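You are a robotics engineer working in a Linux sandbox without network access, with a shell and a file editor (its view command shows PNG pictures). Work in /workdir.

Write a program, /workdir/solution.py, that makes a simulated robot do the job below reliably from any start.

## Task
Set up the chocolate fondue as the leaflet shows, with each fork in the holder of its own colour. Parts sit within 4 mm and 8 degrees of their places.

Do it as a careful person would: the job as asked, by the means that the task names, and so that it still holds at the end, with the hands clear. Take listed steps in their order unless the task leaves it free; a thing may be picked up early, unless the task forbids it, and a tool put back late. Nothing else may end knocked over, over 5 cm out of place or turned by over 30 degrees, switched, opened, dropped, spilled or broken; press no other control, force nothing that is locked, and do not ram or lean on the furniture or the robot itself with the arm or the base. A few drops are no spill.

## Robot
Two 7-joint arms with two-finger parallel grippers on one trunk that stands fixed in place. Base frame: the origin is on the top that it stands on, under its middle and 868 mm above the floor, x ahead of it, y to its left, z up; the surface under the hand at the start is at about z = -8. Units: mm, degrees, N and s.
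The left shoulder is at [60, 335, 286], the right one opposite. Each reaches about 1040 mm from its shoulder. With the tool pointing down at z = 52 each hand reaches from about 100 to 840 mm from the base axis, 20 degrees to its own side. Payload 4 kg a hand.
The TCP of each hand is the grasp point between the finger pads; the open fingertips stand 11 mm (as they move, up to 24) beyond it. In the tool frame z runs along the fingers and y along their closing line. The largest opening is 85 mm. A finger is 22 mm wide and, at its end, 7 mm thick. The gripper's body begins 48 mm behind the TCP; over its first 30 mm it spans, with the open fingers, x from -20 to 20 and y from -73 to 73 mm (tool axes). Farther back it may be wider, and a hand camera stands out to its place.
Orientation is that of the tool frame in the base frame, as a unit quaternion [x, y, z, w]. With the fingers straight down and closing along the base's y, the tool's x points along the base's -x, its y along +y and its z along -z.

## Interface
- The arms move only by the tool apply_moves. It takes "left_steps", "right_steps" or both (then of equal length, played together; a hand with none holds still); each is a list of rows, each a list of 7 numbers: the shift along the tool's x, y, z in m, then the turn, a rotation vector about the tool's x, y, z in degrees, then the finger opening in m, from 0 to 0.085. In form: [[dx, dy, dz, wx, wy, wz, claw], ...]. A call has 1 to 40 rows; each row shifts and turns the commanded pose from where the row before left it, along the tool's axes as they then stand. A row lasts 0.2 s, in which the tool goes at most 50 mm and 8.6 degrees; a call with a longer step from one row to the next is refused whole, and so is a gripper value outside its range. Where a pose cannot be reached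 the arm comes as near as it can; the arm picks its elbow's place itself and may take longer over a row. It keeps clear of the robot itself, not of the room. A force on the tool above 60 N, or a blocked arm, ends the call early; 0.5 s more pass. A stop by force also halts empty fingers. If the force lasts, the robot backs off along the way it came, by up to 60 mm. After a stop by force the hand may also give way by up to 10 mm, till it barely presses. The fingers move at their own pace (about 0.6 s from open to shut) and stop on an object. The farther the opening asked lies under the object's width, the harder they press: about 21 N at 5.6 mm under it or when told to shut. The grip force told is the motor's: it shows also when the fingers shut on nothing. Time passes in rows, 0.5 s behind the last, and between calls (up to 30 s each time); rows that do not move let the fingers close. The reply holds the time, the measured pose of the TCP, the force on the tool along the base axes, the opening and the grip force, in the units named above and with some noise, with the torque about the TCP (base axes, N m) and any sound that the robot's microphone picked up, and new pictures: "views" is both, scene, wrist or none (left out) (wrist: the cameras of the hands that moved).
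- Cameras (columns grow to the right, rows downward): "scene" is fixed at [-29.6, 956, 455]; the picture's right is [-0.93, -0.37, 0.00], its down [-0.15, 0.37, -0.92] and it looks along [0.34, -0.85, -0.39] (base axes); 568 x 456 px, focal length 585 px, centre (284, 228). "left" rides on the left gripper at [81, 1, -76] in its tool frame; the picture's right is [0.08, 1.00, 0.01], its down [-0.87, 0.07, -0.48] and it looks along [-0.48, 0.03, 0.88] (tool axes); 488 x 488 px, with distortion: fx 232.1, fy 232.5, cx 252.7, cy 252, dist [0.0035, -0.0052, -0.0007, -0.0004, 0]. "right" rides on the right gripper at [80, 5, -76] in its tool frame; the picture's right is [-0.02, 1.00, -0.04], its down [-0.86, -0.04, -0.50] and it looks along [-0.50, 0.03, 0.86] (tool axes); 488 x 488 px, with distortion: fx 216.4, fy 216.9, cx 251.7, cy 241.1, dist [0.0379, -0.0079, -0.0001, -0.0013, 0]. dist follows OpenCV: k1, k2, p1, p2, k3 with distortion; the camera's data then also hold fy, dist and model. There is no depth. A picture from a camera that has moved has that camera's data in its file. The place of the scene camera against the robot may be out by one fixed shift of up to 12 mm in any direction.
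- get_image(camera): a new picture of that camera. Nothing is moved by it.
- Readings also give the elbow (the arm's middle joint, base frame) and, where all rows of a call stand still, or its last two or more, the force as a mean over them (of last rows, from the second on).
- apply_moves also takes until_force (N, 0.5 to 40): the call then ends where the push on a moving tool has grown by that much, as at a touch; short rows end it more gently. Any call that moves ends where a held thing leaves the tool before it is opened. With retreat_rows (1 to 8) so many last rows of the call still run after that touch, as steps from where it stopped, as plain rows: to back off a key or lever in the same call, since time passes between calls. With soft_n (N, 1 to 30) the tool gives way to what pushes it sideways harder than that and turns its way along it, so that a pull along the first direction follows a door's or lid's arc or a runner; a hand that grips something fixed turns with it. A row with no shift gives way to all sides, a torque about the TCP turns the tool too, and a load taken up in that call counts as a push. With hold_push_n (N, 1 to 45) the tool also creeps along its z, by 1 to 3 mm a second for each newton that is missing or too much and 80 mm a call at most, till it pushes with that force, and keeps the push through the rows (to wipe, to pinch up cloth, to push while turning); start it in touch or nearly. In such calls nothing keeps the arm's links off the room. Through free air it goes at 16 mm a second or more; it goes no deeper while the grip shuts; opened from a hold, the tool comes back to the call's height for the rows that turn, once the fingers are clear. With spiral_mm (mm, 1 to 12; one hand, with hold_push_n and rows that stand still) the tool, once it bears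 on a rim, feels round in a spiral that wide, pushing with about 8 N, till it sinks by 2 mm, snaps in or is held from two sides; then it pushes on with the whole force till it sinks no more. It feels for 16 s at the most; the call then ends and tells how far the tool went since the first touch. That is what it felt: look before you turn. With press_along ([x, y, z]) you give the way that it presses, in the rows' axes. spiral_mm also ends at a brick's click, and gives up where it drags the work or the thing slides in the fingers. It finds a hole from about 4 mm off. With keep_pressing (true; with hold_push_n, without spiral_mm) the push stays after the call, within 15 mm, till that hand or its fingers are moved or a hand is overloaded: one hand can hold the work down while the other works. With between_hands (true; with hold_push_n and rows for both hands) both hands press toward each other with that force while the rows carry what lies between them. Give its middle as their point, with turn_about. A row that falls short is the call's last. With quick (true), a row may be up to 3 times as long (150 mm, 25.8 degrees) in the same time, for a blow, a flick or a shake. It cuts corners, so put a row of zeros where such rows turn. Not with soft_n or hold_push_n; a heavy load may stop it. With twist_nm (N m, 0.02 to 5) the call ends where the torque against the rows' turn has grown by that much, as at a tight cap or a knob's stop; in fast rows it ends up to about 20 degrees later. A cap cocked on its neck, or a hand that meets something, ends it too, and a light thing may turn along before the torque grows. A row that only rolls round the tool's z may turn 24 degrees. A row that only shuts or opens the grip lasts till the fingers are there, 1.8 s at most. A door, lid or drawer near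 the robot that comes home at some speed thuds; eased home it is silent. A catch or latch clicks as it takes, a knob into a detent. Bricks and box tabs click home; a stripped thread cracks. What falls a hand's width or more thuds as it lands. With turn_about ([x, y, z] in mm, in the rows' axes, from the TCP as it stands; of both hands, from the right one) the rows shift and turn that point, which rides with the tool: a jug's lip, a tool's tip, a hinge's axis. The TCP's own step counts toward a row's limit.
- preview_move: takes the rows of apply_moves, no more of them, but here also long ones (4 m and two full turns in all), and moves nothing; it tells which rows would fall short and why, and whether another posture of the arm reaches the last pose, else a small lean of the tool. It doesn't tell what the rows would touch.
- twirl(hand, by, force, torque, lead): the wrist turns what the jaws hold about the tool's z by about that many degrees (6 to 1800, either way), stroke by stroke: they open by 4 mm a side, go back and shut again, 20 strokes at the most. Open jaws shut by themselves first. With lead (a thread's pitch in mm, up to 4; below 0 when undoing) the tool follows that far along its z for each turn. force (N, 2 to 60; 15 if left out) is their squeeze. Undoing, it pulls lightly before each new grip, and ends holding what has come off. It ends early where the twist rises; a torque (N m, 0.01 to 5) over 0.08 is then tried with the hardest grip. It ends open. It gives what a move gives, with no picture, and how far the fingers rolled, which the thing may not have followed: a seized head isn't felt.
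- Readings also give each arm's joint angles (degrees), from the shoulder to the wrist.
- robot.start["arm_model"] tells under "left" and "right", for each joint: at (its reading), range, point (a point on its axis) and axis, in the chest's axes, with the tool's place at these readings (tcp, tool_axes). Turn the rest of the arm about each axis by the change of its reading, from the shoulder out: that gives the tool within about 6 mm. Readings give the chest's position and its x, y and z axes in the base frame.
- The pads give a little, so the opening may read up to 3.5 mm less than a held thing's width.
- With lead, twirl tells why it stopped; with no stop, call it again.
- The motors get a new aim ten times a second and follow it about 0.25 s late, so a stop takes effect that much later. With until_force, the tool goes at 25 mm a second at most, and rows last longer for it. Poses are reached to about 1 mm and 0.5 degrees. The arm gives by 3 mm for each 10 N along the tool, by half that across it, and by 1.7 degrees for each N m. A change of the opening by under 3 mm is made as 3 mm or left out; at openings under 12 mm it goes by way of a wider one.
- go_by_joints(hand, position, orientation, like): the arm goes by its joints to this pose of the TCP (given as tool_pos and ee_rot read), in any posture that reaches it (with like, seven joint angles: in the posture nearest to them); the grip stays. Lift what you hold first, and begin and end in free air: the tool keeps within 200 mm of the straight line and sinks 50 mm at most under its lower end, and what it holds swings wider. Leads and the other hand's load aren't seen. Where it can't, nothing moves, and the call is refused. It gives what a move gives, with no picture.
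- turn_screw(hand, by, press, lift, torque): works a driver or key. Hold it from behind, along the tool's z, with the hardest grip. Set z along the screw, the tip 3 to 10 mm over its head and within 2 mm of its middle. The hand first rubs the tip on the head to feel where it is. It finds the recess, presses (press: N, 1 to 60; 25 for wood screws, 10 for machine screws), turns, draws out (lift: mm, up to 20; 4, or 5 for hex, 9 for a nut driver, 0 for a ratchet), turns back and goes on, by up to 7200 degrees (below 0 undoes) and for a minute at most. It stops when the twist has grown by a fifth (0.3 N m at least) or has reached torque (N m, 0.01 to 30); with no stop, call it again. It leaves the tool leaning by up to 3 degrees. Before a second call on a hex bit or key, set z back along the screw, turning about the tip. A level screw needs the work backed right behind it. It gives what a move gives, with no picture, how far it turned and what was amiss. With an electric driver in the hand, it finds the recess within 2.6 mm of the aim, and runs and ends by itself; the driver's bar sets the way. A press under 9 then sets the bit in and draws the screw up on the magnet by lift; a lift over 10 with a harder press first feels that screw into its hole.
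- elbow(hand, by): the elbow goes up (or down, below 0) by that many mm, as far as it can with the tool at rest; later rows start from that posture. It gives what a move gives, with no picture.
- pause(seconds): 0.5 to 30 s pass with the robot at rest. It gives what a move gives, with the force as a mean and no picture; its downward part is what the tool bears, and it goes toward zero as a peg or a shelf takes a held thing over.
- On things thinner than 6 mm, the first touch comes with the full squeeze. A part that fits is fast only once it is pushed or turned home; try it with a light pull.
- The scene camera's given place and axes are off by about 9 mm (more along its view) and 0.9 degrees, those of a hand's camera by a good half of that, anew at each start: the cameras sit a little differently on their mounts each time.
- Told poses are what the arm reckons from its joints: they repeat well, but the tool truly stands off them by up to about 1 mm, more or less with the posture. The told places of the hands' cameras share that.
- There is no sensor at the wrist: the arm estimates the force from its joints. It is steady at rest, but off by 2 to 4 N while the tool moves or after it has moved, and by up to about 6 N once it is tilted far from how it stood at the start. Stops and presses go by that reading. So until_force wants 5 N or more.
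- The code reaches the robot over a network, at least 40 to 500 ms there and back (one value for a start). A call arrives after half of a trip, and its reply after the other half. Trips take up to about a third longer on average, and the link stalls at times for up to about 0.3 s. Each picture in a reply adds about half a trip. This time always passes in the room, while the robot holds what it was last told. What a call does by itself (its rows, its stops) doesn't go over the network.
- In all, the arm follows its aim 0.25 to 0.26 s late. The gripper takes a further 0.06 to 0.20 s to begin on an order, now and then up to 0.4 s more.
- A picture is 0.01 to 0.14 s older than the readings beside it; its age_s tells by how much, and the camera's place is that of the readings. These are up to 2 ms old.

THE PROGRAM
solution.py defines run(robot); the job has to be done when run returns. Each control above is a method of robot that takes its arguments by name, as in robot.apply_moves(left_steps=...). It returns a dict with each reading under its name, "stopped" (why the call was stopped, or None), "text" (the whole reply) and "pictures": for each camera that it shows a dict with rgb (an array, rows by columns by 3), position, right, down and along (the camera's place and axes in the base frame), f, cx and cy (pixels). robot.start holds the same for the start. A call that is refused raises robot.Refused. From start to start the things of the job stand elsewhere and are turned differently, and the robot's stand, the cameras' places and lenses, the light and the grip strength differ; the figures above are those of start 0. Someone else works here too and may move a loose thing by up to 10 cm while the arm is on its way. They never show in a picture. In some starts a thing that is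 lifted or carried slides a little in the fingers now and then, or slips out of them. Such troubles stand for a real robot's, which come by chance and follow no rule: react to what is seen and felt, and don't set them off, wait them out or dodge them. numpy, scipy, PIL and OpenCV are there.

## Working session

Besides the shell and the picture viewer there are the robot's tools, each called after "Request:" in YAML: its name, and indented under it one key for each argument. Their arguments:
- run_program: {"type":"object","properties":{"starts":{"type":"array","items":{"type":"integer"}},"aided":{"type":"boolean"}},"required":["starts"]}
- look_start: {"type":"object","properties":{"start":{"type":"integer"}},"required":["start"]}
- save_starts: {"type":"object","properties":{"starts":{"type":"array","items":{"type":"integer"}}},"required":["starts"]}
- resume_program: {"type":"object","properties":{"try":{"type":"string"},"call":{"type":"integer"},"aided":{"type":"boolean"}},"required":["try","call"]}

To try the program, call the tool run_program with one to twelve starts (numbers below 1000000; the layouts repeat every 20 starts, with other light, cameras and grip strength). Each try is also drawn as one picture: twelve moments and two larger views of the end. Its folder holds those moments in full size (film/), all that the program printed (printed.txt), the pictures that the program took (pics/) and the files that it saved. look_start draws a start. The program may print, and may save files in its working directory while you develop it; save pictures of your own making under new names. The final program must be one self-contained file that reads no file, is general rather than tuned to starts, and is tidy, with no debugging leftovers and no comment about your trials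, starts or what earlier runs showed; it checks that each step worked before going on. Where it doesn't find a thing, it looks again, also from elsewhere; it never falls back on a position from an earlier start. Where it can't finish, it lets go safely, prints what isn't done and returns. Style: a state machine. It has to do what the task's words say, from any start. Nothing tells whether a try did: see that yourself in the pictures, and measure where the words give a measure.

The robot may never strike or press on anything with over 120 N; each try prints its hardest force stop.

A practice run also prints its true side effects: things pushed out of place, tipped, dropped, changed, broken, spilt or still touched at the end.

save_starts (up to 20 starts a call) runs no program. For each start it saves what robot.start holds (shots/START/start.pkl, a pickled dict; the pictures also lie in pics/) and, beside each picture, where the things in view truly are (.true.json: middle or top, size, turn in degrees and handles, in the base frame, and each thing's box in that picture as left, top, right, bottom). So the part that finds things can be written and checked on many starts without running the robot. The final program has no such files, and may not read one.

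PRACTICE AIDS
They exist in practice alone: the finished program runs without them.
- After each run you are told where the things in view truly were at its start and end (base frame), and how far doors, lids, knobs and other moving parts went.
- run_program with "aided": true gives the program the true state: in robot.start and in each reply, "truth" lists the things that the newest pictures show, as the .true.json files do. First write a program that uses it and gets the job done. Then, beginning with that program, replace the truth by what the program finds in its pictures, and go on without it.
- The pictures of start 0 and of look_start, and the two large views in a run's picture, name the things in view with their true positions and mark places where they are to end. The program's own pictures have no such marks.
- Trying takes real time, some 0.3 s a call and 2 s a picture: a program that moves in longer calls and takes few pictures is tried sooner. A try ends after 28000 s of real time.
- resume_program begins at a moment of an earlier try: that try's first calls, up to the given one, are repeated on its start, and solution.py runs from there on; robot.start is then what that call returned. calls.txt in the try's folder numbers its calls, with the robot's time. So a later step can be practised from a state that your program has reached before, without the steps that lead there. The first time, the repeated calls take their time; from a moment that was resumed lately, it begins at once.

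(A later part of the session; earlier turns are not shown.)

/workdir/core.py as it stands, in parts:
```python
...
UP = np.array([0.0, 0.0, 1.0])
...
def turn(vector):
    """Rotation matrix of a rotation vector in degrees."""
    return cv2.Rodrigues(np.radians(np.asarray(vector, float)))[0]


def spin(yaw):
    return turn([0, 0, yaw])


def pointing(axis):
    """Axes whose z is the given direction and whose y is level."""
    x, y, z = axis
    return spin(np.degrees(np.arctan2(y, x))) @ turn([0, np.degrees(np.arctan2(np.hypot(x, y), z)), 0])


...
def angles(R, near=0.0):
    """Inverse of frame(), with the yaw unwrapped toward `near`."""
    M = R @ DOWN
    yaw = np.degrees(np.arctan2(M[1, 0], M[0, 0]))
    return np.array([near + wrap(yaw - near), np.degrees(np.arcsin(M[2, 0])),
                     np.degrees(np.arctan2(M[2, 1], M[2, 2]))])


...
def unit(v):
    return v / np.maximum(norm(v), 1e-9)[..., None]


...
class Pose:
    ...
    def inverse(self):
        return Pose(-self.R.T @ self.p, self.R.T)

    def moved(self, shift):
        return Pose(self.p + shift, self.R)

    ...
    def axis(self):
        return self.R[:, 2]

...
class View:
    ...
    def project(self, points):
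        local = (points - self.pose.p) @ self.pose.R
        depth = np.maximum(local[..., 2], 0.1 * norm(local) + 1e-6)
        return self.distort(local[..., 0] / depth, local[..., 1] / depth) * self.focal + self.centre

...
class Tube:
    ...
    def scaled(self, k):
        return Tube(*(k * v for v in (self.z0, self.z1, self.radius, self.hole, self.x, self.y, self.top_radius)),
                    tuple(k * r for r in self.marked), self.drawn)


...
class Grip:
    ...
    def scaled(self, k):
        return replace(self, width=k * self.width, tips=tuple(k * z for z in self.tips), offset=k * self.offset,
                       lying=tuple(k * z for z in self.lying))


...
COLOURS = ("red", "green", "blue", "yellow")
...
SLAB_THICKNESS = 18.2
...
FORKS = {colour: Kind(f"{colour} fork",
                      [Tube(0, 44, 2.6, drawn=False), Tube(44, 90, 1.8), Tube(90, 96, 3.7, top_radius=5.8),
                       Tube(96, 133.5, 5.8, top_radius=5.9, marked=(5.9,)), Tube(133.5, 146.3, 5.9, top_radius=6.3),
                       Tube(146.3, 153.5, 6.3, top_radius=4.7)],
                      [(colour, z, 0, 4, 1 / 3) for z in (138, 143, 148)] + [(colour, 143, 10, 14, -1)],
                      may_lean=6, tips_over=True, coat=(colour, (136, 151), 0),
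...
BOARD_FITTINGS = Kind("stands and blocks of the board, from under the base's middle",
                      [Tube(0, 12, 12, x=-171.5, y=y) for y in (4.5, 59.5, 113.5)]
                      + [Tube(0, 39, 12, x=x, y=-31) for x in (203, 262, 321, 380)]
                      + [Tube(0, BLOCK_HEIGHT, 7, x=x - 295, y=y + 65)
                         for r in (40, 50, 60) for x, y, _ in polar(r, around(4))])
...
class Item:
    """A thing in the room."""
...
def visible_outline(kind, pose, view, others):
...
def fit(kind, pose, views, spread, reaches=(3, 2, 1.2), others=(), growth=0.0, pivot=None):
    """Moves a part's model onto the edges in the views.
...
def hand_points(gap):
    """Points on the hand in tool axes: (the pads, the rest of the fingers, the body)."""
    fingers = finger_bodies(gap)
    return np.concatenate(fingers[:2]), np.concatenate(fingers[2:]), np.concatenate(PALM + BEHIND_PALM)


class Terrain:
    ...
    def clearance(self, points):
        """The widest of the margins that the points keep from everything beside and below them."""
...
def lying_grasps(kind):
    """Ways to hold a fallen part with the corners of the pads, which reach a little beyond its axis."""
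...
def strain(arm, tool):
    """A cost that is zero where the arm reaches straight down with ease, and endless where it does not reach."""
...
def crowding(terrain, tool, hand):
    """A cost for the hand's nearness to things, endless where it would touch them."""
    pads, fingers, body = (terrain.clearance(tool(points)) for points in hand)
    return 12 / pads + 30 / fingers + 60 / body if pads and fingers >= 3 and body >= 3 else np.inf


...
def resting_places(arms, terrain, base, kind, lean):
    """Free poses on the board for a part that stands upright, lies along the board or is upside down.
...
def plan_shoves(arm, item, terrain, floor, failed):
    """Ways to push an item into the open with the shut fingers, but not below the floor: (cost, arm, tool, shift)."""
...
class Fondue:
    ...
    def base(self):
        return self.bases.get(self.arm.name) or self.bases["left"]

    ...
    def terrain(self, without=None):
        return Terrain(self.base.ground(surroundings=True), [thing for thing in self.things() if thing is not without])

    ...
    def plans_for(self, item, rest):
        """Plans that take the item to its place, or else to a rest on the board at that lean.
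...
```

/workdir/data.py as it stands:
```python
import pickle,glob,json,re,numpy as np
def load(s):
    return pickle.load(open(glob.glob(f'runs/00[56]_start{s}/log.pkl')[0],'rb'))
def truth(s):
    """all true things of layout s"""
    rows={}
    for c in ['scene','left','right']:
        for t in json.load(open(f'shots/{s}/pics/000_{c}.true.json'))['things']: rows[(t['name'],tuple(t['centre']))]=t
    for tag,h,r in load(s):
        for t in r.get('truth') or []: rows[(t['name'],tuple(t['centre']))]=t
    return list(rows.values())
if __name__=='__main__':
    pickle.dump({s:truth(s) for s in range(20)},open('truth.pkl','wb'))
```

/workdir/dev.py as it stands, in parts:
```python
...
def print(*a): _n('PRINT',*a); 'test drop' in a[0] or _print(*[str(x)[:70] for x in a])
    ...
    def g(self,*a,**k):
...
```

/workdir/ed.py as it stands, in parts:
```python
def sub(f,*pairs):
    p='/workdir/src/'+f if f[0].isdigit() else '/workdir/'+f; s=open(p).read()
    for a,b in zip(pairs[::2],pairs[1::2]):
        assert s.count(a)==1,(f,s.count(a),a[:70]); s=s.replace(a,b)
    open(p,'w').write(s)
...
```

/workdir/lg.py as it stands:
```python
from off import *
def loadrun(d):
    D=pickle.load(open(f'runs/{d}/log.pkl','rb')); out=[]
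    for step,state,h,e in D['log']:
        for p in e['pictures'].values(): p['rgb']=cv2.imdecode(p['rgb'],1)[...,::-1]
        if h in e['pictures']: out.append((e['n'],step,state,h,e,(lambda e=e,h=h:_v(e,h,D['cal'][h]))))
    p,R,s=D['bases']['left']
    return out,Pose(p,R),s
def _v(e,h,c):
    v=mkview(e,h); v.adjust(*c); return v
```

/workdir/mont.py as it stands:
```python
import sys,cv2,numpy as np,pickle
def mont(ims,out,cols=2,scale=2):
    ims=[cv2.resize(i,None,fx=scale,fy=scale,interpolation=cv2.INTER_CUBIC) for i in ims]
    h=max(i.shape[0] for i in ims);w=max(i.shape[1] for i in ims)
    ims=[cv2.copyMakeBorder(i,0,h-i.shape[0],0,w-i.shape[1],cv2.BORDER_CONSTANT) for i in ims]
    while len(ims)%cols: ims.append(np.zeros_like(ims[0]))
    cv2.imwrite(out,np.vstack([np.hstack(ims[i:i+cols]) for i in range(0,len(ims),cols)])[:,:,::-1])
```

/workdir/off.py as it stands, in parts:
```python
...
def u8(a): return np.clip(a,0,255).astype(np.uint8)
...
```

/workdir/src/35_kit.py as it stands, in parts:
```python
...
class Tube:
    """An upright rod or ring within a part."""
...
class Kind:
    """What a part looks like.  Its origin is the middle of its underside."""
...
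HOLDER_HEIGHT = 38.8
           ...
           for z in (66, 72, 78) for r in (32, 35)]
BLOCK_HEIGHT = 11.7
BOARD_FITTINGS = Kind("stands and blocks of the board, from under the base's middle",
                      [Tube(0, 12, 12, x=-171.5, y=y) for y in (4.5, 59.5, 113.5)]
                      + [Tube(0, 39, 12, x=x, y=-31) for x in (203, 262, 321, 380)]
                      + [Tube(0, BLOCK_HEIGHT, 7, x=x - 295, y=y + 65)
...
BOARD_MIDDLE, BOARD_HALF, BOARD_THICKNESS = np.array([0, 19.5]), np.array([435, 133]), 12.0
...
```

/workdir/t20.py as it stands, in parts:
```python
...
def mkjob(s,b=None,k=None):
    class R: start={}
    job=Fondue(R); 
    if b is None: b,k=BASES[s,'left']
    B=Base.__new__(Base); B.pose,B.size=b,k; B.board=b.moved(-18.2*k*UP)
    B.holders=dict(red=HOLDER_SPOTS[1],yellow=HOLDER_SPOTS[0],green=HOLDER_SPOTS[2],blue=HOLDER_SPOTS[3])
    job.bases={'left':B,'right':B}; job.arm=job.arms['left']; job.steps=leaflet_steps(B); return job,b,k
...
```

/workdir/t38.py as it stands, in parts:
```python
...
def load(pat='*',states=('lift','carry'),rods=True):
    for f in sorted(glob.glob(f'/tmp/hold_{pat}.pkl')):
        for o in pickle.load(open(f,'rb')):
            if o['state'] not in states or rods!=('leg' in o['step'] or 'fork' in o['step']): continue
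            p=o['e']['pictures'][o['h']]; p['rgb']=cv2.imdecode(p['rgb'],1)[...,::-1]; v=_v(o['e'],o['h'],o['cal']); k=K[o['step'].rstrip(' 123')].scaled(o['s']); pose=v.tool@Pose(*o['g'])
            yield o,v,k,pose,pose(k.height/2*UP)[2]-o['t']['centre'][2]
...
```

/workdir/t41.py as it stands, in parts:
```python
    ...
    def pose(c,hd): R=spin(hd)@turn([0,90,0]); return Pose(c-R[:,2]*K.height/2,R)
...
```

View /workdir/runs/029_start14/film.png

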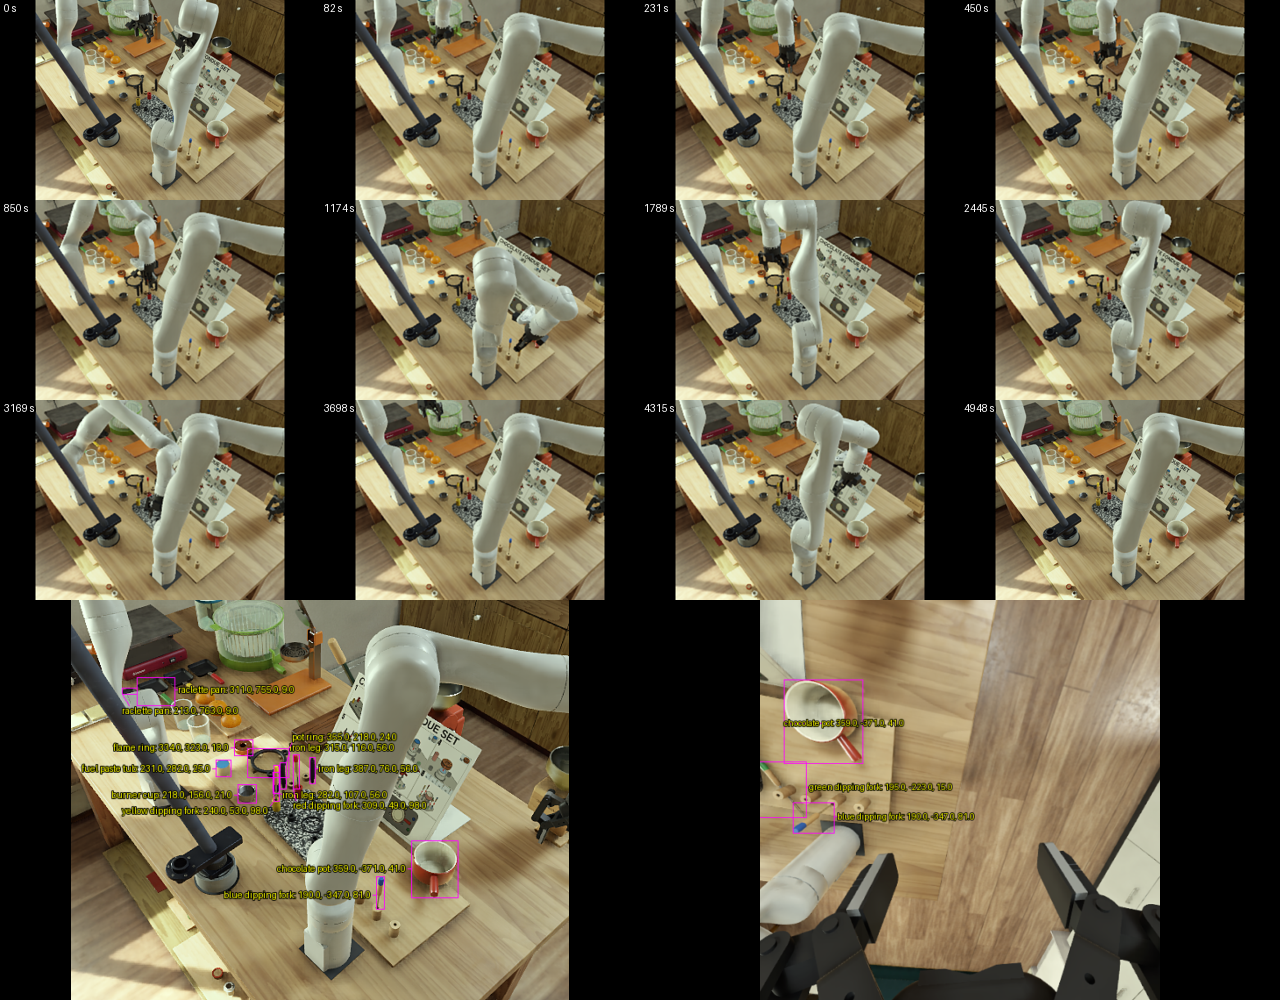

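```bash
cd /workdir && grep -n "green" runs/029_start14/log.txt | grep -v "==\|PRINT\|INSPECT \|TRUE" | cut -c1-150 | head -24; awk '/== green fork shove/{on=1} on{print}' runs/029_start14/log.txt | grep "==.*shove\|until\|TEXT\|preview" | sed 's/ j \[[^]]*\]//' | cut -c1-130 | head -30; ls runs/029_start14/pics | tail -3
```

```text
25:   standing green fork 0.91 [181.9 -242.6 11.2] lean 5.9 yaw 0.0
37:  loose green fork [181.9 -242.6 11.2] lean 5.9 yaw 0.0
51:   confirm green fork v1 sup 0.91 n 54 d [0.6 -0.6 0.0] -> [182.5 -243.1 11.3] lean 6.5 yaw 0.0 mid [189.9 -239.4 83.3]
832:   confirm green fork v1 sup 0.25 n 99 False
850:   fallen green fork 0.81 lead 0.922 @[206.3 -222.0 46.7] lean 116.7 [0.76 0.48 -0.45]
1653:   fallen green fork 0.60 lead 0.659 @[194.3 -217.1 13.9] lean 89.3 [0.89 0.45 0.01]
1660:   confirm green fork v6 sup 0.62 n 524 d [-0.6 0.7 2.5] -> [129.0 -249.3 15.6] lean 89.0 yaw 26.9 mid [193.7 -216.4 16.8]
1680:   fallen green fork 0.66 lead 0.798 @[194.2 -217.1 14.2] lean 89.5 [0.89 0.45 0.01]
1687:   confirm green fork v6 sup 0.67 n 515 d [-1.0 0.9 2.1] -> [128.5 -249.0 15.7] lean 89.2 yaw 26.7 mid [193.3 -216.4 16.7]
1707:   fallen green fork 0.63 lead 0.422 @[194.1 -217.2 14.2] lean 89.6 [0.89 0.45 0.01]
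1714:   confirm green fork v6 sup 0.60 n 519 d [-0.8 0.8 1.5] -> [128.6 -249.2 15.2] lean 89.1 yaw 26.7 mid [193.4 -216.5 16.4]
1734:   fallen green fork 0.64 lead 0.408 @[194.1 -217.2 14.3] lean 89.5 [0.89 0.45 0.01]
1741:   confirm green fork v6 sup 0.61 n 515 d [-0.7 0.6 2.0] -> [128.7 -249.4 15.7] lean 89.4 yaw 26.8 mid [193.4 -216.5 16.5]
1761:   fallen green fork 0.68 lead 0.447 @[194.0 -217.1 14.1] lean 89.1 [0.89 0.45 0.02]
1768:   confirm green fork v6 sup 0.62 n 517 d [-0.6 0.8 2.0] -> [128.7 -249.2 15.1] lean 88.9 yaw 26.8 mid [193.5 -216.5 16.5]
1788:   fallen green fork 0.66 lead 0.790 @[194.0 -216.8 15.0] lean 90.1 [0.89 0.45 -0.00]
1796:   confirm green fork v6 sup 0.64 n 398 d [-0.9 -0.2 -0.0] -> [128.4 -249.7 15.2] lean 89.8 yaw 27.1 mid [192.9 -216.6 15.4]
1822:   fallen green fork 0.71 lead 0.822 @[195.8 -223.1 14.0] lean 89.7 [0.88 0.48 0.00]
1848:   fallen green fork 0.66 lead 0.794 @[196.2 -223.5 15.0] lean 90.1 [0.87 0.49 -0.00]
1874:   fallen green fork 0.69 lead 0.776 @[196.0 -223.3 14.6] lean 90.1 [0.87 0.48 -0.00]
1900:   fallen green fork 0.63 lead 0.705 @[196.1 -223.3 14.6] lean 90.1 [0.88 0.48 -0.00]
1926:   fallen green fork 0.65 lead 0.408 @[195.8 -223.4 14.6] lean 90.3 [0.88 0.48 -0.00]
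1952:   fallen green fork 0.66 lead 0.362 @[196.0 -223.3 15.3] lean 90.8 [0.88 0.48 -0.01]
1978:   fallen green fork 0.66 lead 0.708 @[196.0 -223.2 14.9] lean 90.2 [0.88 0.48 -0.00]
== green fork shove t=2162.6
  #879 l ap 18 until p [186.8 -226.7 81.5] a [-12.9 -25.1 -0.2] F [1.4 0.9 2.7] gap 0.0 STOP stopped in row 18 (left hand): the fo
  #880 l ap 3 until p [186.6 -226.9 81.7] a [-12.7 -25.1 -0.1] F [1.3 0.6 2.4] gap 0.0 STOP stopped in row 3 (left hand): the forc
  #881 l ap 6 until p [186.2 -227.1 126.7] a [-12.7 -25.1 -0.1] F [0.4 -0.2 0.1] gap 0.0  
     TEXT heard: thud
  #895 l ap 7 until p [196.0 -183.1 182.5] a [-184.4 -0.1 0.3] F [0.2 -0.5 0.3] gap 85.3  
== green fork shove t=2268.3
  #929 l ap 7 until p [179.0 -179.3 163.8] a [-177.5 0.1 -0.1] F [0.5 -0.2 0.0] gap 85.3  
== green fork shove t=2360.5
  #963 l ap 8 until p [161.5 -183.6 168.1] a [-170.3 12.1 -0.1] F [1.1 -0.3 0.0] gap 85.3  
== green fork shove t=2452.2
  #997 l ap 7 until p [156.9 -186.9 168.5] a [-163.5 11.9 0.1] F [0.4 0.3 0.3] gap 85.3  
== green fork shove t=2544.4
  #1031 l ap 7 until p [152.9 -193.4 168.5] a [-156.3 12.1 -0.1] F [1.3 0.8 -0.1] gap 85.3  
== green fork shove t=2635.8
  #1065 l ap 7 until p [185.7 -231.5 168.6] a [-119.3 12.3 -0.1] F [0.6 0.5 -0.4] gap 85.3  
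== green fork shove t=2729.5
  #1088 l ap 13 until p [165.7 -216.5 35.5] a [-198.1 -0.1 0.2] F [0.3 1.8 2.0] gap 0.0  
  #1089 l ap 10 until p [176.7 -220.3 34.8] a [-199.0 0.7 -0.2] F [-0.4 1.5 1.3] gap 0.0 STOP stopped in row 9 (left hand): the fo
  #1090 l ap 6 until p [177.5 -219.9 34.7] a [-197.9 0.0 -0.1] F [-0.7 2.3 0.9] gap 0.0 STOP stopped in row 5 (left hand): the for
  #1091 l ap 8 until p [177.4 -220.6 103.8] a [-197.8 -0.5 0.2] F [-0.1 1.0 1.3] gap 0.0  
  #1105 l ap 7 until p [202.5 -180.3 162.7] a [-193.8 0.1 0.2] F [0.4 1.1 1.2] gap 85.3  
== green fork shove t=2841.0
  #1139 l ap 7 until p [187.7 -183.3 163.9] a [-186.9 0.1 0.1] F [1.4 0.5 0.2] gap 85.3  
== green fork shove t=2930.9
  #1173 l ap 7 until p [183.3 -185.1 164.0] a [-179.9 -0.0 -0.1] F [0.3 1.7 0.4] gap 85.3  
== green fork shove t=3023.2
  #1207 l ap 7 until p [178.2 -186.8 150.4] a [-172.8 0.2 0.1] F [0.8 1.8 2.1] gap 85.3  
== green fork shove t=3115.2
  #1241 l ap 7 until p [160.1 -192.5 168.8] a [-165.5 12.2 -0.2] F [-0.2 0.3 0.0] gap 85.3  
990_left.png
993_left.json
993_left.png
```

```bash
cd /workdir && cat t20.py | head -40; cat t41.py; for r in $(ls -d runs/0[12]*_start{14,34,54,74,94,114,9,29,49,69,109,129,13,33,73,17,37,77} 2>/dev/null); do [ -f $r/log.txt ] && echo $r $(grep "loose .* fork" $r/log.txt | awk '{for(i=1;i<=NF;i++) if($i=="lean" && $(i+1)>4) print $2,$(i+1)}' | sort -u) $(grep -c "fork may have moved" $r/log.txt) $(grep -c "fallen .* fork" $r/log.txt); done
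```

```text
from off import *
import time,sys
def mkjob(s,b=None,k=None):
    class R: start={}
    job=Fondue(R); 
    if b is None: b,k=BASES[s,'left']
    B=Base.__new__(Base); B.pose,B.size=b,k; B.board=b.moved(-18.2*k*UP)
    B.holders=dict(red=HOLDER_SPOTS[1],yellow=HOLDER_SPOTS[0],green=HOLDER_SPOTS[2],blue=HOLDER_SPOTS[3])
    job.bases={'left':B,'right':B}; job.arm=job.arms['left']; job.steps=leaflet_steps(B); return job,b,k
if __name__=='__main__':
  job,b,k=mkjob(0)
  for i in map(int,sys.argv[1:]):
    st=job.steps[i]
    for j,x in enumerate(job.steps): x.placed=Item(x.kind,b@Pose(x.spot)) if j<i else None
    ter=job.terrain(); K=st.kind; T=[b@Pose(st.spot,spin(y)) for y in range(0,360,15)]
    for spot in ((-290,20),(280,70)) if i<8 else ((280,70),(250,-85)):
        o=[]; t0=time.time()
        for hd in range(0,360,30):
            R=spin(hd)@turn([0,90,0]); c=b(np.r_[spot,-18.2*k+K.grip.width/2+(12 if spot[0]<0 else 0)]); it=Item(K,Pose(c-R[:,2]*K.height/2,R))
            P=min((p for a in job.arms.values() for p in plan_grasps(a,it,ter,lambda h:T,[])),key=lambda p:p.cost,default=None)
            o.append(f"{P.arm.name[0]}{P.cost:.0f}({angles((it.pose@P.held).R)[1]:.0f})" if P else '--')
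        print(st.name,spot,' '.join(o),round((time.time()-t0)/12,1),flush=True)
"""rolled rods: plan or shove available?"""
from t20 import *
from collections import Counter
F=pickle.load(open('fits.pkl','rb')); FX=pickle.load(open('fx.pkl','rb'))
names=[(CUP,'cup'),(TUB,'fuel'),(FLAME,'flame'),(LEG,'leg'),(RING,'pot ring'),(POT,'chocolate pot')]+[(FORKS[c],c+' dip') for c in COLOURS]
rng=np.random.default_rng(int(sys.argv[1])); C=Counter(); T=[]
for trial in range(int(sys.argv[2])):
    s=int(rng.integers(20)); job,b,k=mkjob(s); job.glass=[FX[s][0]]; job.loose=[Item(K.scaled(k),f.pose) for K,n in names for f in F[s,n]]
    i=int(rng.choice([3,4,5,3,4,5,8,9,10,11]))
    for j,st in enumerate(job.steps[:i+1]):
        job.loose.remove(next(x for x in job.loose if x.kind.name==st.kind.name))
        if j<i: st.placed=Item(st.kind,b@Pose(st.spot))
    job.step=st; K=st.kind; ter=job.terrain(); body=Item(K,Pose(np.zeros(3))).surface(3)*(.75,.75,1)
    def pose(c,hd): R=spin(hd)@turn([0,90,0]); return Pose(c-R[:,2]*K.height/2,R)
    free=lambda c,hd: ter.clearance(pose(c,hd)(body)+1*UP)>0
    while True:
        c=b([rng.uniform(-260,-130) if i<8 else rng.uniform(130,400),rng.uniform(-90,130),0]); c[2]=ter.ground[Terrain.cells(c)]+K.grip.width/2; hd=rng.uniform(0,360)
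        if free(c,hd): break
    for _ in range(120):
        for dh in (0,1,-1,2,-2):
            c2=c+polar(1,hd+90)
            if free(c2,hd+dh) and ter.ground[Terrain.cells(c2)]>c[2]-9: c,hd=c2,hd+dh; break
    it=Item(K,pose(c,hd),1); job.loose.append(it); o=''
    for n in range(3):
        t0=time.time(); r=next((str(rest) for rest in (None,90) if job.plans_for(it,rest)),None); T.append(time.time()-t0)
        if r: o+=r; break
        t0=time.time(); W=[w for a in job.arms.values() for w in plan_shoves(a,it,ter,job.base.board_level,[]) if w[0]<np.inf]
        if not W: o+='STUCK'; break
        w=min(W,key=first); o+='shove '; print('  ',s,st.name,b.inverse()(it.middle).round(),round(hd-b.yaw)%180,'cost',round(w[0]),'shift',(w[3]@b.R).round(),round(time.time()-t0,1)); it.pose=it.pose.moved(w[3])
    if 'STUCK' in o or o.endswith(' '): print(s,st.name,b.inverse()(it.middle).round(),round(hd-b.yaw)%180,o)
    C[K.name[-3:],o]+=1
print(sorted(C.items()),np.round([np.mean(T),np.max(T)],1))
runs/014_start13 0 0
runs/014_start14 green 5.7 green 9.2 0 0
runs/014_start17 0 0
runs/014_start9 red 4.5 0 0
runs/017_start33 green 104.0 green 133.7 green 157.7 green 158.3 green 158.5 green 161.7 green 161.8 green 5.0 0 18
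runs/017_start37 0 0
runs/018_start49 2 51
runs/019_start69 0 0
runs/019_start73 0 0
runs/020_start74 green 5.3 1 0
runs/020_start77 0 0
runs/021_start77 0 4
runs/022_start69 0 0
runs/022_start77 0 0
runs/023_start109 0 0
runs/024_start114 green 5.9 0 5
runs/025_start114 green 5.7 0 0
runs/026_start129 0 0
runs/028_start14 green 5.7 0 0
runs/029_start14 green 5.9 1 31
```

```bash
cd /workdir && grep -h "green" runs/024_start114/log.txt | grep -v "==" | cut -c1-140 | head -8; grep -B3 -A3 "fork may have" runs/020_start74/log.txt | cut -c1-140; cat > t50.py <<'P'
"""the fallen green fork of layout 14 in a real state"""
from t20 import *
FX=pickle.load(open('fx.pkl','rb'))
job,b,k=mkjob(14); job.glass=[FX[14][0]]
for j,st in enumerate(job.steps):
    if st.name not in('green fork','blue fork'): st.placed=Item(st.kind,b@Pose(st.spot))
job.step=st=next(s for s in job.steps if s.name=='green fork'); K=st.kind
for mid,ax in (([206.3,-222.0,46.7],[0.76,0.48,-0.45]),([194.2,-217.1,14.2],[0.89,0.45,0.01]),([196.1,-223.3,14.6],[0.88,0.48,0])):
    ax=unit(np.array(ax)); it=Item(K,Pose(mid-K.height/2*ax,pointing(ax)),1); job.loose=[it,Item(FORKS['blue'].scaled(k),Pose(np.array([190,-347,9.])))]
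    ter=job.terrain(without=it)
    print([(rest,[(p.arm.name[0],round(p.cost)) for p in job.plans_for(it,rest)][:3]) for rest in (None,90)], [len([w for w in plan_shoves(a,it,ter,job.base.board_level,[]) if w[0]<np.inf]) for a in job.arms.values()])
    for a in job.arms.values():
        G=[it.pose@h for c,h in lying_grasps(K)]; G=[g for g in G if abs(angles(g.R)[1])<62 and abs(angles(g.R)[2])<30]; H=hand_points(K.grip.width+7)
        f=[crowding(ter,g,H)<np.inf for g in G]; r=[strain(a,g)<np.inf for g in G]
        print('  ',a.name,len(G),sum(f),sum(r),sum(np.array(f)&r))
P
python3 t50.py
```

```text
   standing green fork 0.92 [182.5 -242.7 9.3] lean 5.9 yaw 0.0
  loose green fork [182.5 -242.7 9.3] lean 5.9 yaw 0.0
   confirm green fork v6 sup 0.82 n 294 d [1.2 -0.6 -0.1] -> [183.7 -243.2 9.2] lean 5.6 yaw -0.0 mid [189.9 -239.7 81.4]
   confirm green fork v6 sup 0.76 n 294 d [1.3 0.2 -0.0] -> [183.8 -242.4 9.2] lean 5.6 yaw 0.0 mid [190.1 -239.1 81.4]
   confirm green fork v6 sup 0.82 n 291 d [1.0 -0.0 -0.0] -> [183.5 -242.7 9.2] lean 5.7 yaw 0.0 mid [189.9 -239.3 81.4]
   confirm green fork v6 sup 0.77 n 294 d [1.2 0.2 -0.0] -> [183.7 -242.5 9.3] lean 5.7 yaw 0.0 mid [190.1 -239.2 81.4]
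   confirm green fork v6 sup 0.28 n 292 False
   fallen green fork 0.41 lead 0.494 @[199.2 -222.1 16.9] lean 89.1 [0.88 0.47 0.02]
   confirm yellow fork v1 sup 0.57 n 102 False
   confirm green fork v1 sup 0.72 n 68 d [-2.1 -1.2 0.3] -> [181.2 -242.8 8.0] lean 8.2 yaw 0.0 mid [190.4 -238.1 79.7]
   confirm blue fork v1 sup 0.86 n 104 d [0.4 0.3 0.1] -> [190.0 -347.6 8.3] lean 1.5 yaw -0.0 mid [188.9 -349.2 80.8]
PRINT The yellow fork may have moved.
   INSPECT yellow fork mid [185.8 -403.1 80.6] lean 0
  #243 l ap 27 p [339.7 360.9 369.3] a [-164.7 0.4 0.1] F [-0.9 -2.4 -0.4] gap 70.4 j [-14 -4 -6 99 -0 86 -8]  
  #244 l go 0 p [340.3 360.5 370.1] a [-164.9 0.0 0.2] F [-0.4 -1.7 -0.4] gap 70.4 j [-14 -4 -6 99 -1 85 -8]  
[(None, []), (90, [('l', 38), ('l', 55), ('l', 53)])] [51, 15]
   left 1950 352 971 141
   right 1950 352 680 76
[(None, []), (90, [])] [7, 0]
   left 1092 0 625 0
   right 1092 0 283 0
[(None, []), (90, [])] [0, 0]
   left 1092 0 619 0
   right 1092 0 292 0
```

```bash
cd /workdir && cat >> t50.py <<'P'
print(job.base.board_level)
for dz in (0,.5,1,2,3):
    it2=Item(K,it.pose.moved(dz*UP),1); job.loose[0]=it2
    G=[it2.pose@h for c,h in lying_grasps(K)]; G=[g for g in G if abs(angles(g.R)[1])<62 and abs(angles(g.R)[2])<30]
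    c=np.array([[ter.clearance(g(p)) for p in H] for g in G]); print(dz,(c[:,0]>0).sum(),(c[:,1]>=3).sum(),(c[:,2]>=3).sum(),((c[:,0]>0)&(c[:,1]>=3)&(c[:,2]>=3)).sum(),((c[:,0]>0)&(c[:,1]>=1)&(c[:,2]>=3)).sum(),[(rest,[(p.arm.name[0],round(p.cost)) for p in job.plans_for(it2,rest)][:3]) for rest in (None,90)])
P
python3 t50.py | tail -6; grep "  base \[" runs/029_start14/log.txt; grep -n "== .*t=" runs/024_start114/log.txt | awk -F: '{print}' | grep -i "search" | head -8;  grep -n "green fork v6" runs/024_start114/log.txt | cut -c1-60 | head -6; cat sh.py
```

```text
8.435470392706993
0 66 11 478 0 0 [(None, []), (90, [])]
0.5 70 14 498 0 0 [(None, []), (90, [])]
1 72 14 503 0 0 [(None, []), (90, [])]
2 82 16 511 0 0 [(None, []), (90, [])]
3 98 18 516 0 2 [(None, []), (90, [])]
  base [265.0 -55.2 25.5] lean 0.0 yaw -94.5 0.9451 [-7.15 -4.12 -2.37 0.50 0.01 -0.78]
  base [264.1 -55.4 27.1] lean 0.0 yaw -94.6 0.9447 [-1.09 -0.45 -10.40 0.08 0.13 -0.20]
76:== burner cup search t=207.2
118:== burner cup search t=295.7
161:== burner cup search t=386.5
204:== burner cup search t=475.7
603:== fuel tub search t=909.9
677:== fuel tub search t=1126.2
685:== fuel tub search t=1132.5
775:== flame ring search t=1250.7
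80:   confirm green fork v6 sup 0.82 n 294 d [1.2 -0.6 -0.1]
122:   confirm green fork v6 sup 0.76 n 294 d [1.3 0.2 -0.0]
165:   confirm green fork v6 sup 0.82 n 291 d [1.0 -0.0 -0.0
208:   confirm green fork v6 sup 0.77 n 294 d [1.2 0.2 -0.0]
607:   confirm green fork v6 sup 0.28 n 292 False
686:   confirm green fork v6 sup 0.82 n 416 d [-0.0 0.2 0.4]
"""sh.py RUN n n n .. : pictures with the in-hand model drawn"""
from lg import *
import sys
L,b,s=loadrun(sys.argv[1]); ims=[]
K={'burner cup':CUP,'fuel tub':TUB,'flame ring':FLAME,'leg':LEG,'pot ring':RING,'pot':POT,**{k.name:k for k in FORKS.values()}}
for n,step,state,h,e,mk in L:
    if str(n) in sys.argv[2:]:
        v=mk(); im=u8(v.colour).copy()
        if e['in_hand']:
            P,_=visible_outline(K[step.rstrip(' 123')].scaled(s),v.tool@Pose(*e['in_hand']),v,())
            for q in v.project(P): cv2.circle(im,tuple(int(round(x)) for x in q),0,(0,255,0),-1)
        cv2.putText(im,str(n),(4,18),0,.6,(255,255,0),2); ims.append(im)
mont(ims,'v/a.png',3,1)
```

```bash
cd /workdir && grep -n "PIC" runs/029_start14/log.txt | awk '$2>"#1090" && length($2)==5' | head -4 | cut -c1-60; python3 - <<'P'
from lg import *
L,b,s=loadrun('029_start14'); V=[x for x in L if x[0]>1091 and x[2]=='inspect'][:4]
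mont([u8(x[5]().colour) for x in V[:4]],'v/a.png',2,1)
P
```

```text
1811:  #1094 l ap 1 p [208.1 -221.0 102.6] a [-9.5 0.3 0.1] 
1814:  #1097 l ap 1 p [246.0 -226.3 90.7] a [-296.8 -0.1 0.3
1817:  #1100 l ap 1 p [235.8 -192.5 101.8] a [-244.9 -0.1 -0
1820:  #1103 l ap 1 p [202.1 -180.2 102.6] a [-193.8 0.1 0.2
```

View /workdir/v/a.png

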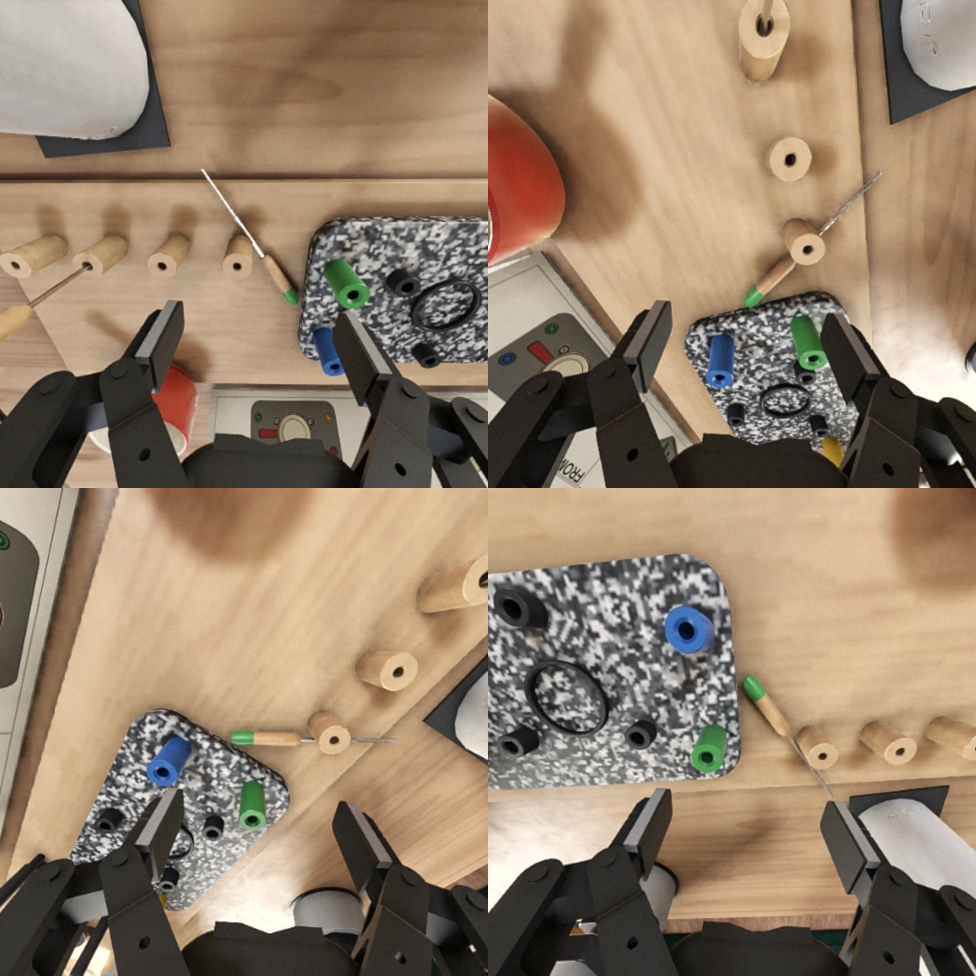

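```bash
cd /workdir; python3 - <<'P'
import pickle,numpy as np,glob
from core import *
T=pickle.load(open('truth.pkl','rb')); B=pickle.load(open('bases_mean.pkl','rb')); R={c:[] for c in COLOURS}
for l in range(20):
    x,y,z,yaw,s=B[l]; b=Pose(np.array([x,y,z]),spin(yaw)); t=T[l]; ts=t if isinstance(t,list) else list(t.values())
    for q in ts:
        if 'dipping' in q['name']:
            p=b.inverse()(q['centre'])/s
            if q['tilt']==0: R[q['name'].split()[0]].append(p)
            else: print(l,q['name'][:3],p.round(1),q['tilt'],end=' | ')
print()
for c,v in R.items(): print(c,len(v),np.median(v,0).round(2),np.std(v,0).round(2))
P
```

```text
14 gre [200.4 -63.2  58.1] 6 | 17 blu [325.3 -46.6  59. ] 3 | 
red 20 [256.03 -54.22  58.57] [0.25 0.35 0.27]
green 19 [196.97 -54.02  58.57] [2.84 1.31 0.26]
blue 19 [315.21 -54.12  58.56] [0.38 0.31 0.25]
yellow 20 [374.5  -54.15  58.57] [3.23 0.41 0.27]
```

```bash
cd /workdir && grep -n "def draw" -A14 off.py | head -30; cat > t51.py <<'P'
from lg import *
import sys
ims=[]
for run in sys.argv[1:]:
    L,b,s=loadrun(run); F=Item(BOARD_FITTINGS.scaled(s),b.moved(-SLAB_THICKNESS*s*UP))
    for sel in ([x for x in L if x[2]=='survey' and x[3]=='right'][-2],[x for x in L if x[2]=='lift' and x[1]=='pot ring'][0],[x for x in L if x[2]=='approach' and x[1]=='leg 3'][0]):
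        v=sel[5](); im=u8(v.colour).copy(); P,_=visible_outline(F.kind,F.pose,v,())
        for q in v.project(P): cv2.circle(im,tuple(int(round(x)) for x in q),1,(0,255,0),-1)
        ims.append(im)
mont(ims,'v/a.png',3,1)
P
python3 t51.py 026_start121 026_start128
```

```text
18:def draw(v,kind,pose,half=None,out=320,others=()):
19-    P,_=visible_outline(kind,pose,v,others); c=v.project(pose(np.array([0,0,kind.height/2])))
20-    uv=v.project(P) if len(P) else c[None]
21-    half=half or max(np.abs(uv-c).max()*1.25,20); k=out/2/half
22-    M=np.array([[k,0,out/2-c[0]*k],[0,k,out/2-c[1]*k]]); im=cv2.warpAffine(u8(v.colour),M,(out,out),flags=cv2.INTER_CUBIC)
23-    for q in (uv-c)*k+out/2: cv2.circle(im,(int(round(q[0])),int(round(q[1]))),1,(0,255,0),-1)
24-    return im
25-BASES=pickle.load(open('base.pkl','rb'))
```

View /workdir/v/a.png

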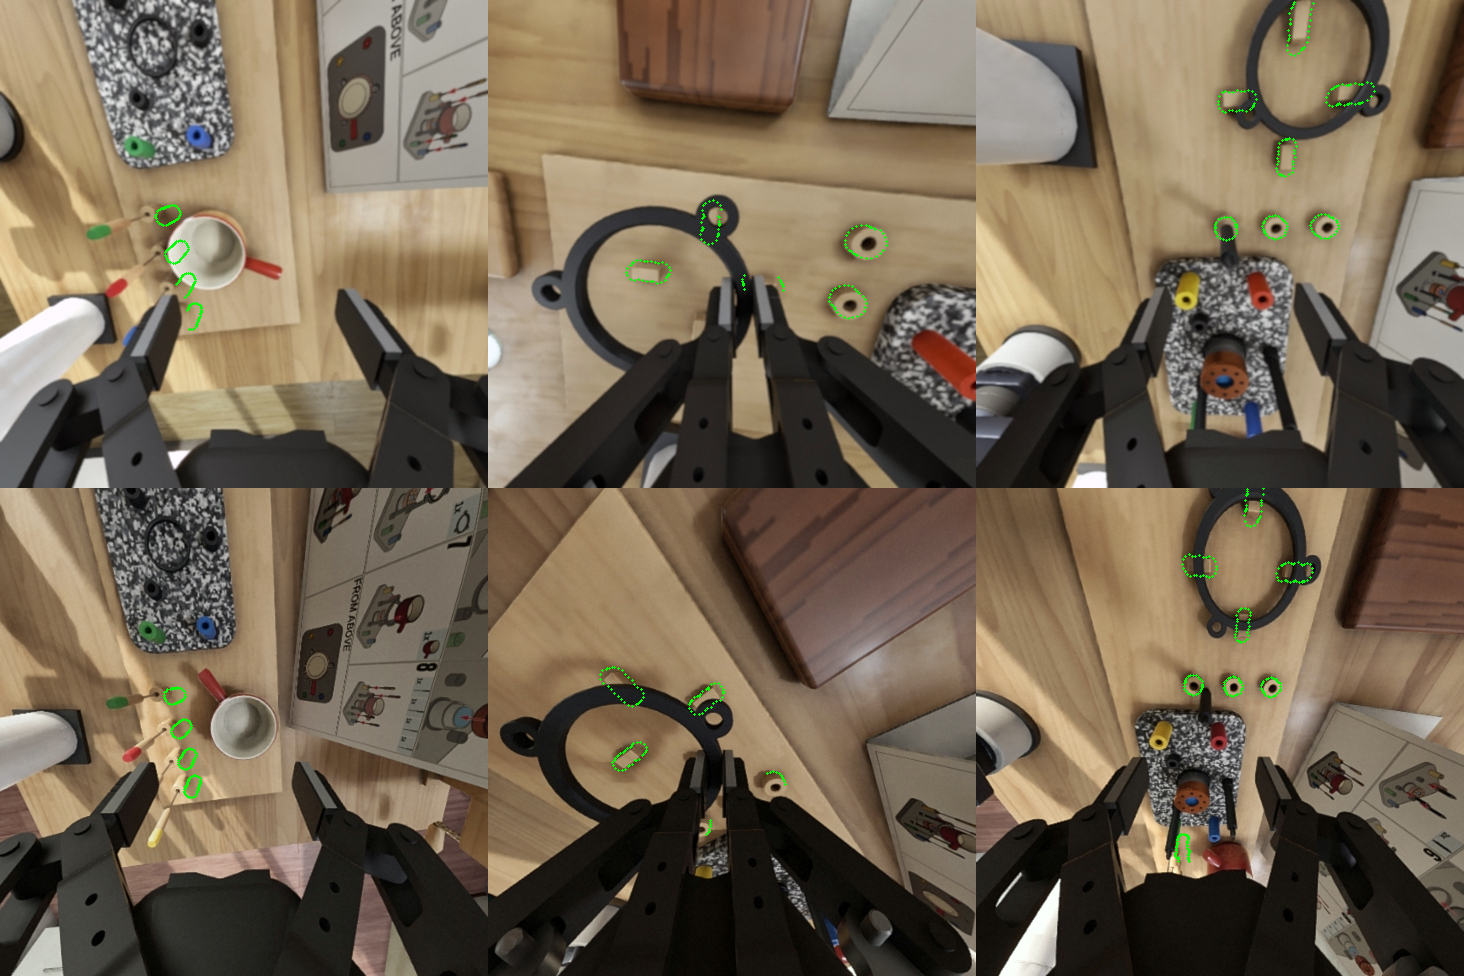

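```bash
cd /workdir && python3 - <<'P'
from ed import *
sub('35_kit.py',"""BLOCK_HEIGHT = 11.7
""","""BLOCK_HEIGHT = 11.7
STAND_SPOTS = np.array([[197 + 59.1 * k, -54.1, -SLAB_THICKNESS] for k in range(4)])     # the forks' stands on the board
""","""[Tube(0, 39, 12, x=x, y=-31) for x in (203, 262, 321, 380)]""","""[Tube(0, HOLDER_HEIGHT, 11.5, x=x, y=y) for x, y, _ in STAND_SPOTS]""")
P
./build.sh; python3 t50.py | head -9; cat > t52.py <<'P'
from lg import *
L,b,s=loadrun('029_start14'); V=[x[5]() for x in L if x[0]>1091 and x[2]=='inspect'][:12]
for h in (35,37,38.8,41):
  for r in (10.5,11.3,12):
    K=Kind('',[Tube(0,h,r,4.3,marked=(4.3,))]).scaled(s); o=[]
    for sp in STAND_SPOTS[:2]: f=fit(K,Pose(b(sp*s)),V,(2,2,.05,.05,.05,0)); o+=[round(f.support,2),(b.inverse()(f.pose.p)/s-sp).round(1)[:2]]
    print(h,r,*o)
ims=[]
for run in ('026_start121',):
    L,b,s=loadrun(run); F=Item(BOARD_FITTINGS.scaled(s),b.moved(-SLAB_THICKNESS*s*UP))
    E=np.concatenate([np.linspace((-1,k),(1,k),80) for k in(-1,1)]+[np.linspace((k,-1),(k,1),30) for k in(-1,1)])*BOARD_HALF+BOARD_MIDDLE
    for sel in ([x for x in L if x[2]=='survey' and x[3]=='right'][-2],[x for x in L if x[2]=='survey' and x[3]=='left'][-1]):
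        v=sel[5](); im=u8(v.colour).copy(); P,_=visible_outline(F.kind,F.pose,v,())
        for q in v.project(np.r_[P,F.pose(np.c_[E*s,0*E[:,0]])]): cv2.circle(im,tuple(int(round(x)) for x in q),0,(0,255,0),-1)
        ims.append(im)
mont(ims,'v/a.png',2,1)
P
python3 t52.py
```

```text
[(None, []), (90, [('l', 44), ('l', 38), ('l', 54)])] [51, 15]
   left 1950 589 971 174
   right 1950 589 680 104
[(None, []), (90, [])] [0, 0]
   left 1092 4 625 2
   right 1092 4 283 0
[(None, []), (90, [])] [0, 0]
   left 1092 16 619 8
   right 1092 16 292 0
35 10.5 0.39 [-0.9 -0.8] 0.43 [-1.6  0. ]
35 11.3 0.51 [-0.3  0.2] 0.5 [-0.5 -0.2]
35 12 0.56 [-0.2  0.1] 0.52 [ 0.  -0.1]
37 10.5 0.43 [-0.9 -1.3] 0.47 [-1.6 -0.1]
37 11.3 0.54 [-0.3  0.1] 0.56 [-0.6 -0.3]
37 12 0.63 [-0.2  0.1] 0.59 [ 0.  -0.1]
38.8 10.5 0.49 [-0.9 -1.1] 0.49 [-1.5 -0.4]
38.8 11.3 0.56 [-0.5 -0. ] 0.62 [-0.5 -0.3]
38.8 12 0.62 [-0.1  0.2] 0.62 [ 0. -0.]
41 10.5 0.48 [-0.7 -0.2] 0.57 [-1.4 -0. ]
41 11.3 0.67 [-0.3  0.4] 0.65 [-0.7  0.2]
41 12 0.58 [-0.1  0.2] 0.53 [ 0.  -0.1]
```

View /workdir/v/a.png

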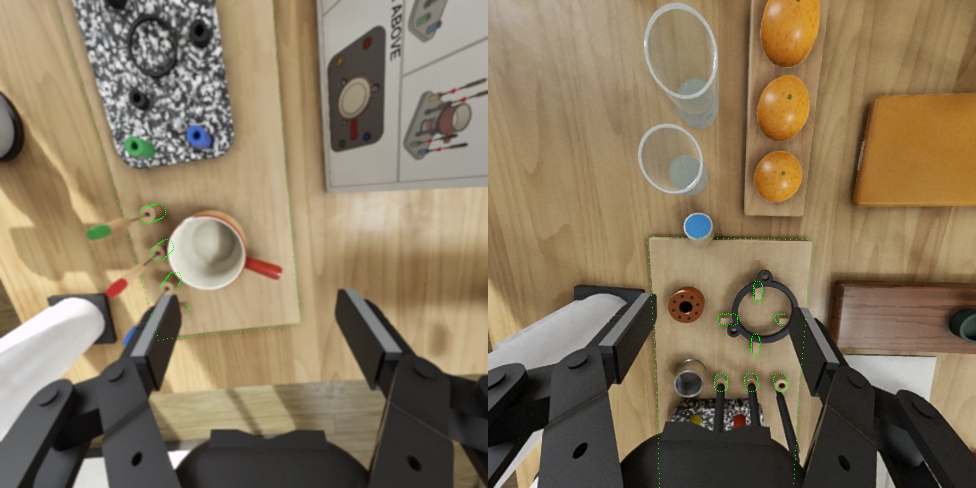

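```bash
cd /workdir && sed -i 's/\[Tube(0, HOLDER_HEIGHT, 11.5, x=x, y=y) for x, y, _ in STAND_SPOTS\]/[Tube(0, 40, 11.6, x=x, y=y) for x, y, _ in STAND_SPOTS]/' src/35_kit.py && ./build.sh && sed -i '/^print(job.base.board_level)/,$d' t50.py && cat >> t50.py <<'P'
a=job.arms['left']; R=list(resting_places(job.arms.values(),ter,job.base,K,90)); print(len(R))
for c,h in lying_grasps(K):
    g=it.pose@h
    if strain(a,g)+crowding(ter,g,H)<np.inf: print(round(c),angles(g.R).round(),round(strain(a,g)),[ter.clearance(g(p)) for p in H],ter.clearance(g(hand_points(K.grip.width)[0])+UP), g(H[0])[:,2].min().round(1))
P
python3 t50.py | tail -9
```

```text
2
16 [29.  0.  0.] 3 [3, 3, 3] 3 12.1
11 [29.  0.  0.] 2 [1.5, 3, 3] 3 10.9
11 [29. 10.  0.] 8 [1.5, 3, 9] 3 10.9
16 [-151.  -10.    0.] 2 [3, 3, 6] 3 12.1
11 [-151.  -10.    0.] 2 [1.5, 3, 6] 3 10.9
11 [-151.  -10.    0.] 2 [1.5, 3, 6] 3 10.9
16 [-151.    0.    0.] 0 [3, 3, 9] 3 12.1
11 [-151.    0.    0.] 0 [1.5, 3, 9] 3 10.9
```

```bash
cd /workdir && cat > t53.py <<'P'
"""where can a lying fork be taken straight to its holder?"""
from t20 import *
FX=pickle.load(open('fx.pkl','rb')); s=int(sys.argv[1])
job,b,k=mkjob(s); job.glass=[FX[s][0]]
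for j,st in enumerate(job.steps):
    if st.name not in('green fork','blue fork'): st.placed=Item(st.kind,b@Pose(st.spot))
job.step=st=next(s for s in job.steps if s.name=='green fork'); K=st.kind
job.loose=[Item(FORKS['blue'].scaled(k),Pose(b(STAND_SPOTS[2]*k)))]; ter=job.terrain()
R=list(resting_places(job.arms.values(),ter,job.base,K,90)); print([((b.inverse()(Item(K,p).middle)/k).round()[:2].tolist(),int(p.axis@b.R[:,0]*1.1)) for p in R][:10])
for y in (100,50,0):
    o=[]
    for x in (-380,-300,-220,220,290,360):
        r=''
        for hd in range(0,360,45):
            Rm=b.R@spin(hd)@turn([0,90,0]); c=b(np.array([x,y,-18.2])*k)+6*UP; it=Item(K,Pose(c-Rm[:,2]*K.height/2,Rm))
            r+='x' if job.plans_for(it,None) else '.'
        o.append(r)
    print(y,*o,flush=True)
P
(timeout 560 python3 t53.py 14 >o1.txt & timeout 560 python3 t53.py 2 > o2.txt; wait); cat o1.txt o2.txt
```

```text
[([405.0, 85.0], 1), ([405.0, 118.0], 1)]
100 xx..x.xx x...x.xx xx..xxx. xx..x.x. xx.xxx.. xxxxxx.x
50 xx.xx..x xxxxx..x .xxxxxx. xx.x.... xx.xxx.. xxxxx..x
0 xxxx...x xxxxx.xx ..xxx.x. .xxx.... xxxxx... xxxxx...
[([75.0, 118.0], 1), ([195.0, 118.0], 1), ([225.0, 118.0], 1), ([255.0, 118.0], 1), ([255.0, 118.0], -1), ([285.0, 118.0], 1), ([285.0, 118.0], -1), ([315.0, 118.0], 1), ([315.0, 118.0], -1), ([345.0, 85.0], 1)]
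100 xx..xx.x x...x..x xx.xxxx. xx.xx.xx xx.xxxxx xxxxxxx.
50 xx..x..x xx.xxx.x .x.xx... xxxx..x. xxxxxx.x xxxxx...
0 xxx..x.. xxxxxx.. ..xxx... xxxx.... xxxxx... xxxxx...
```

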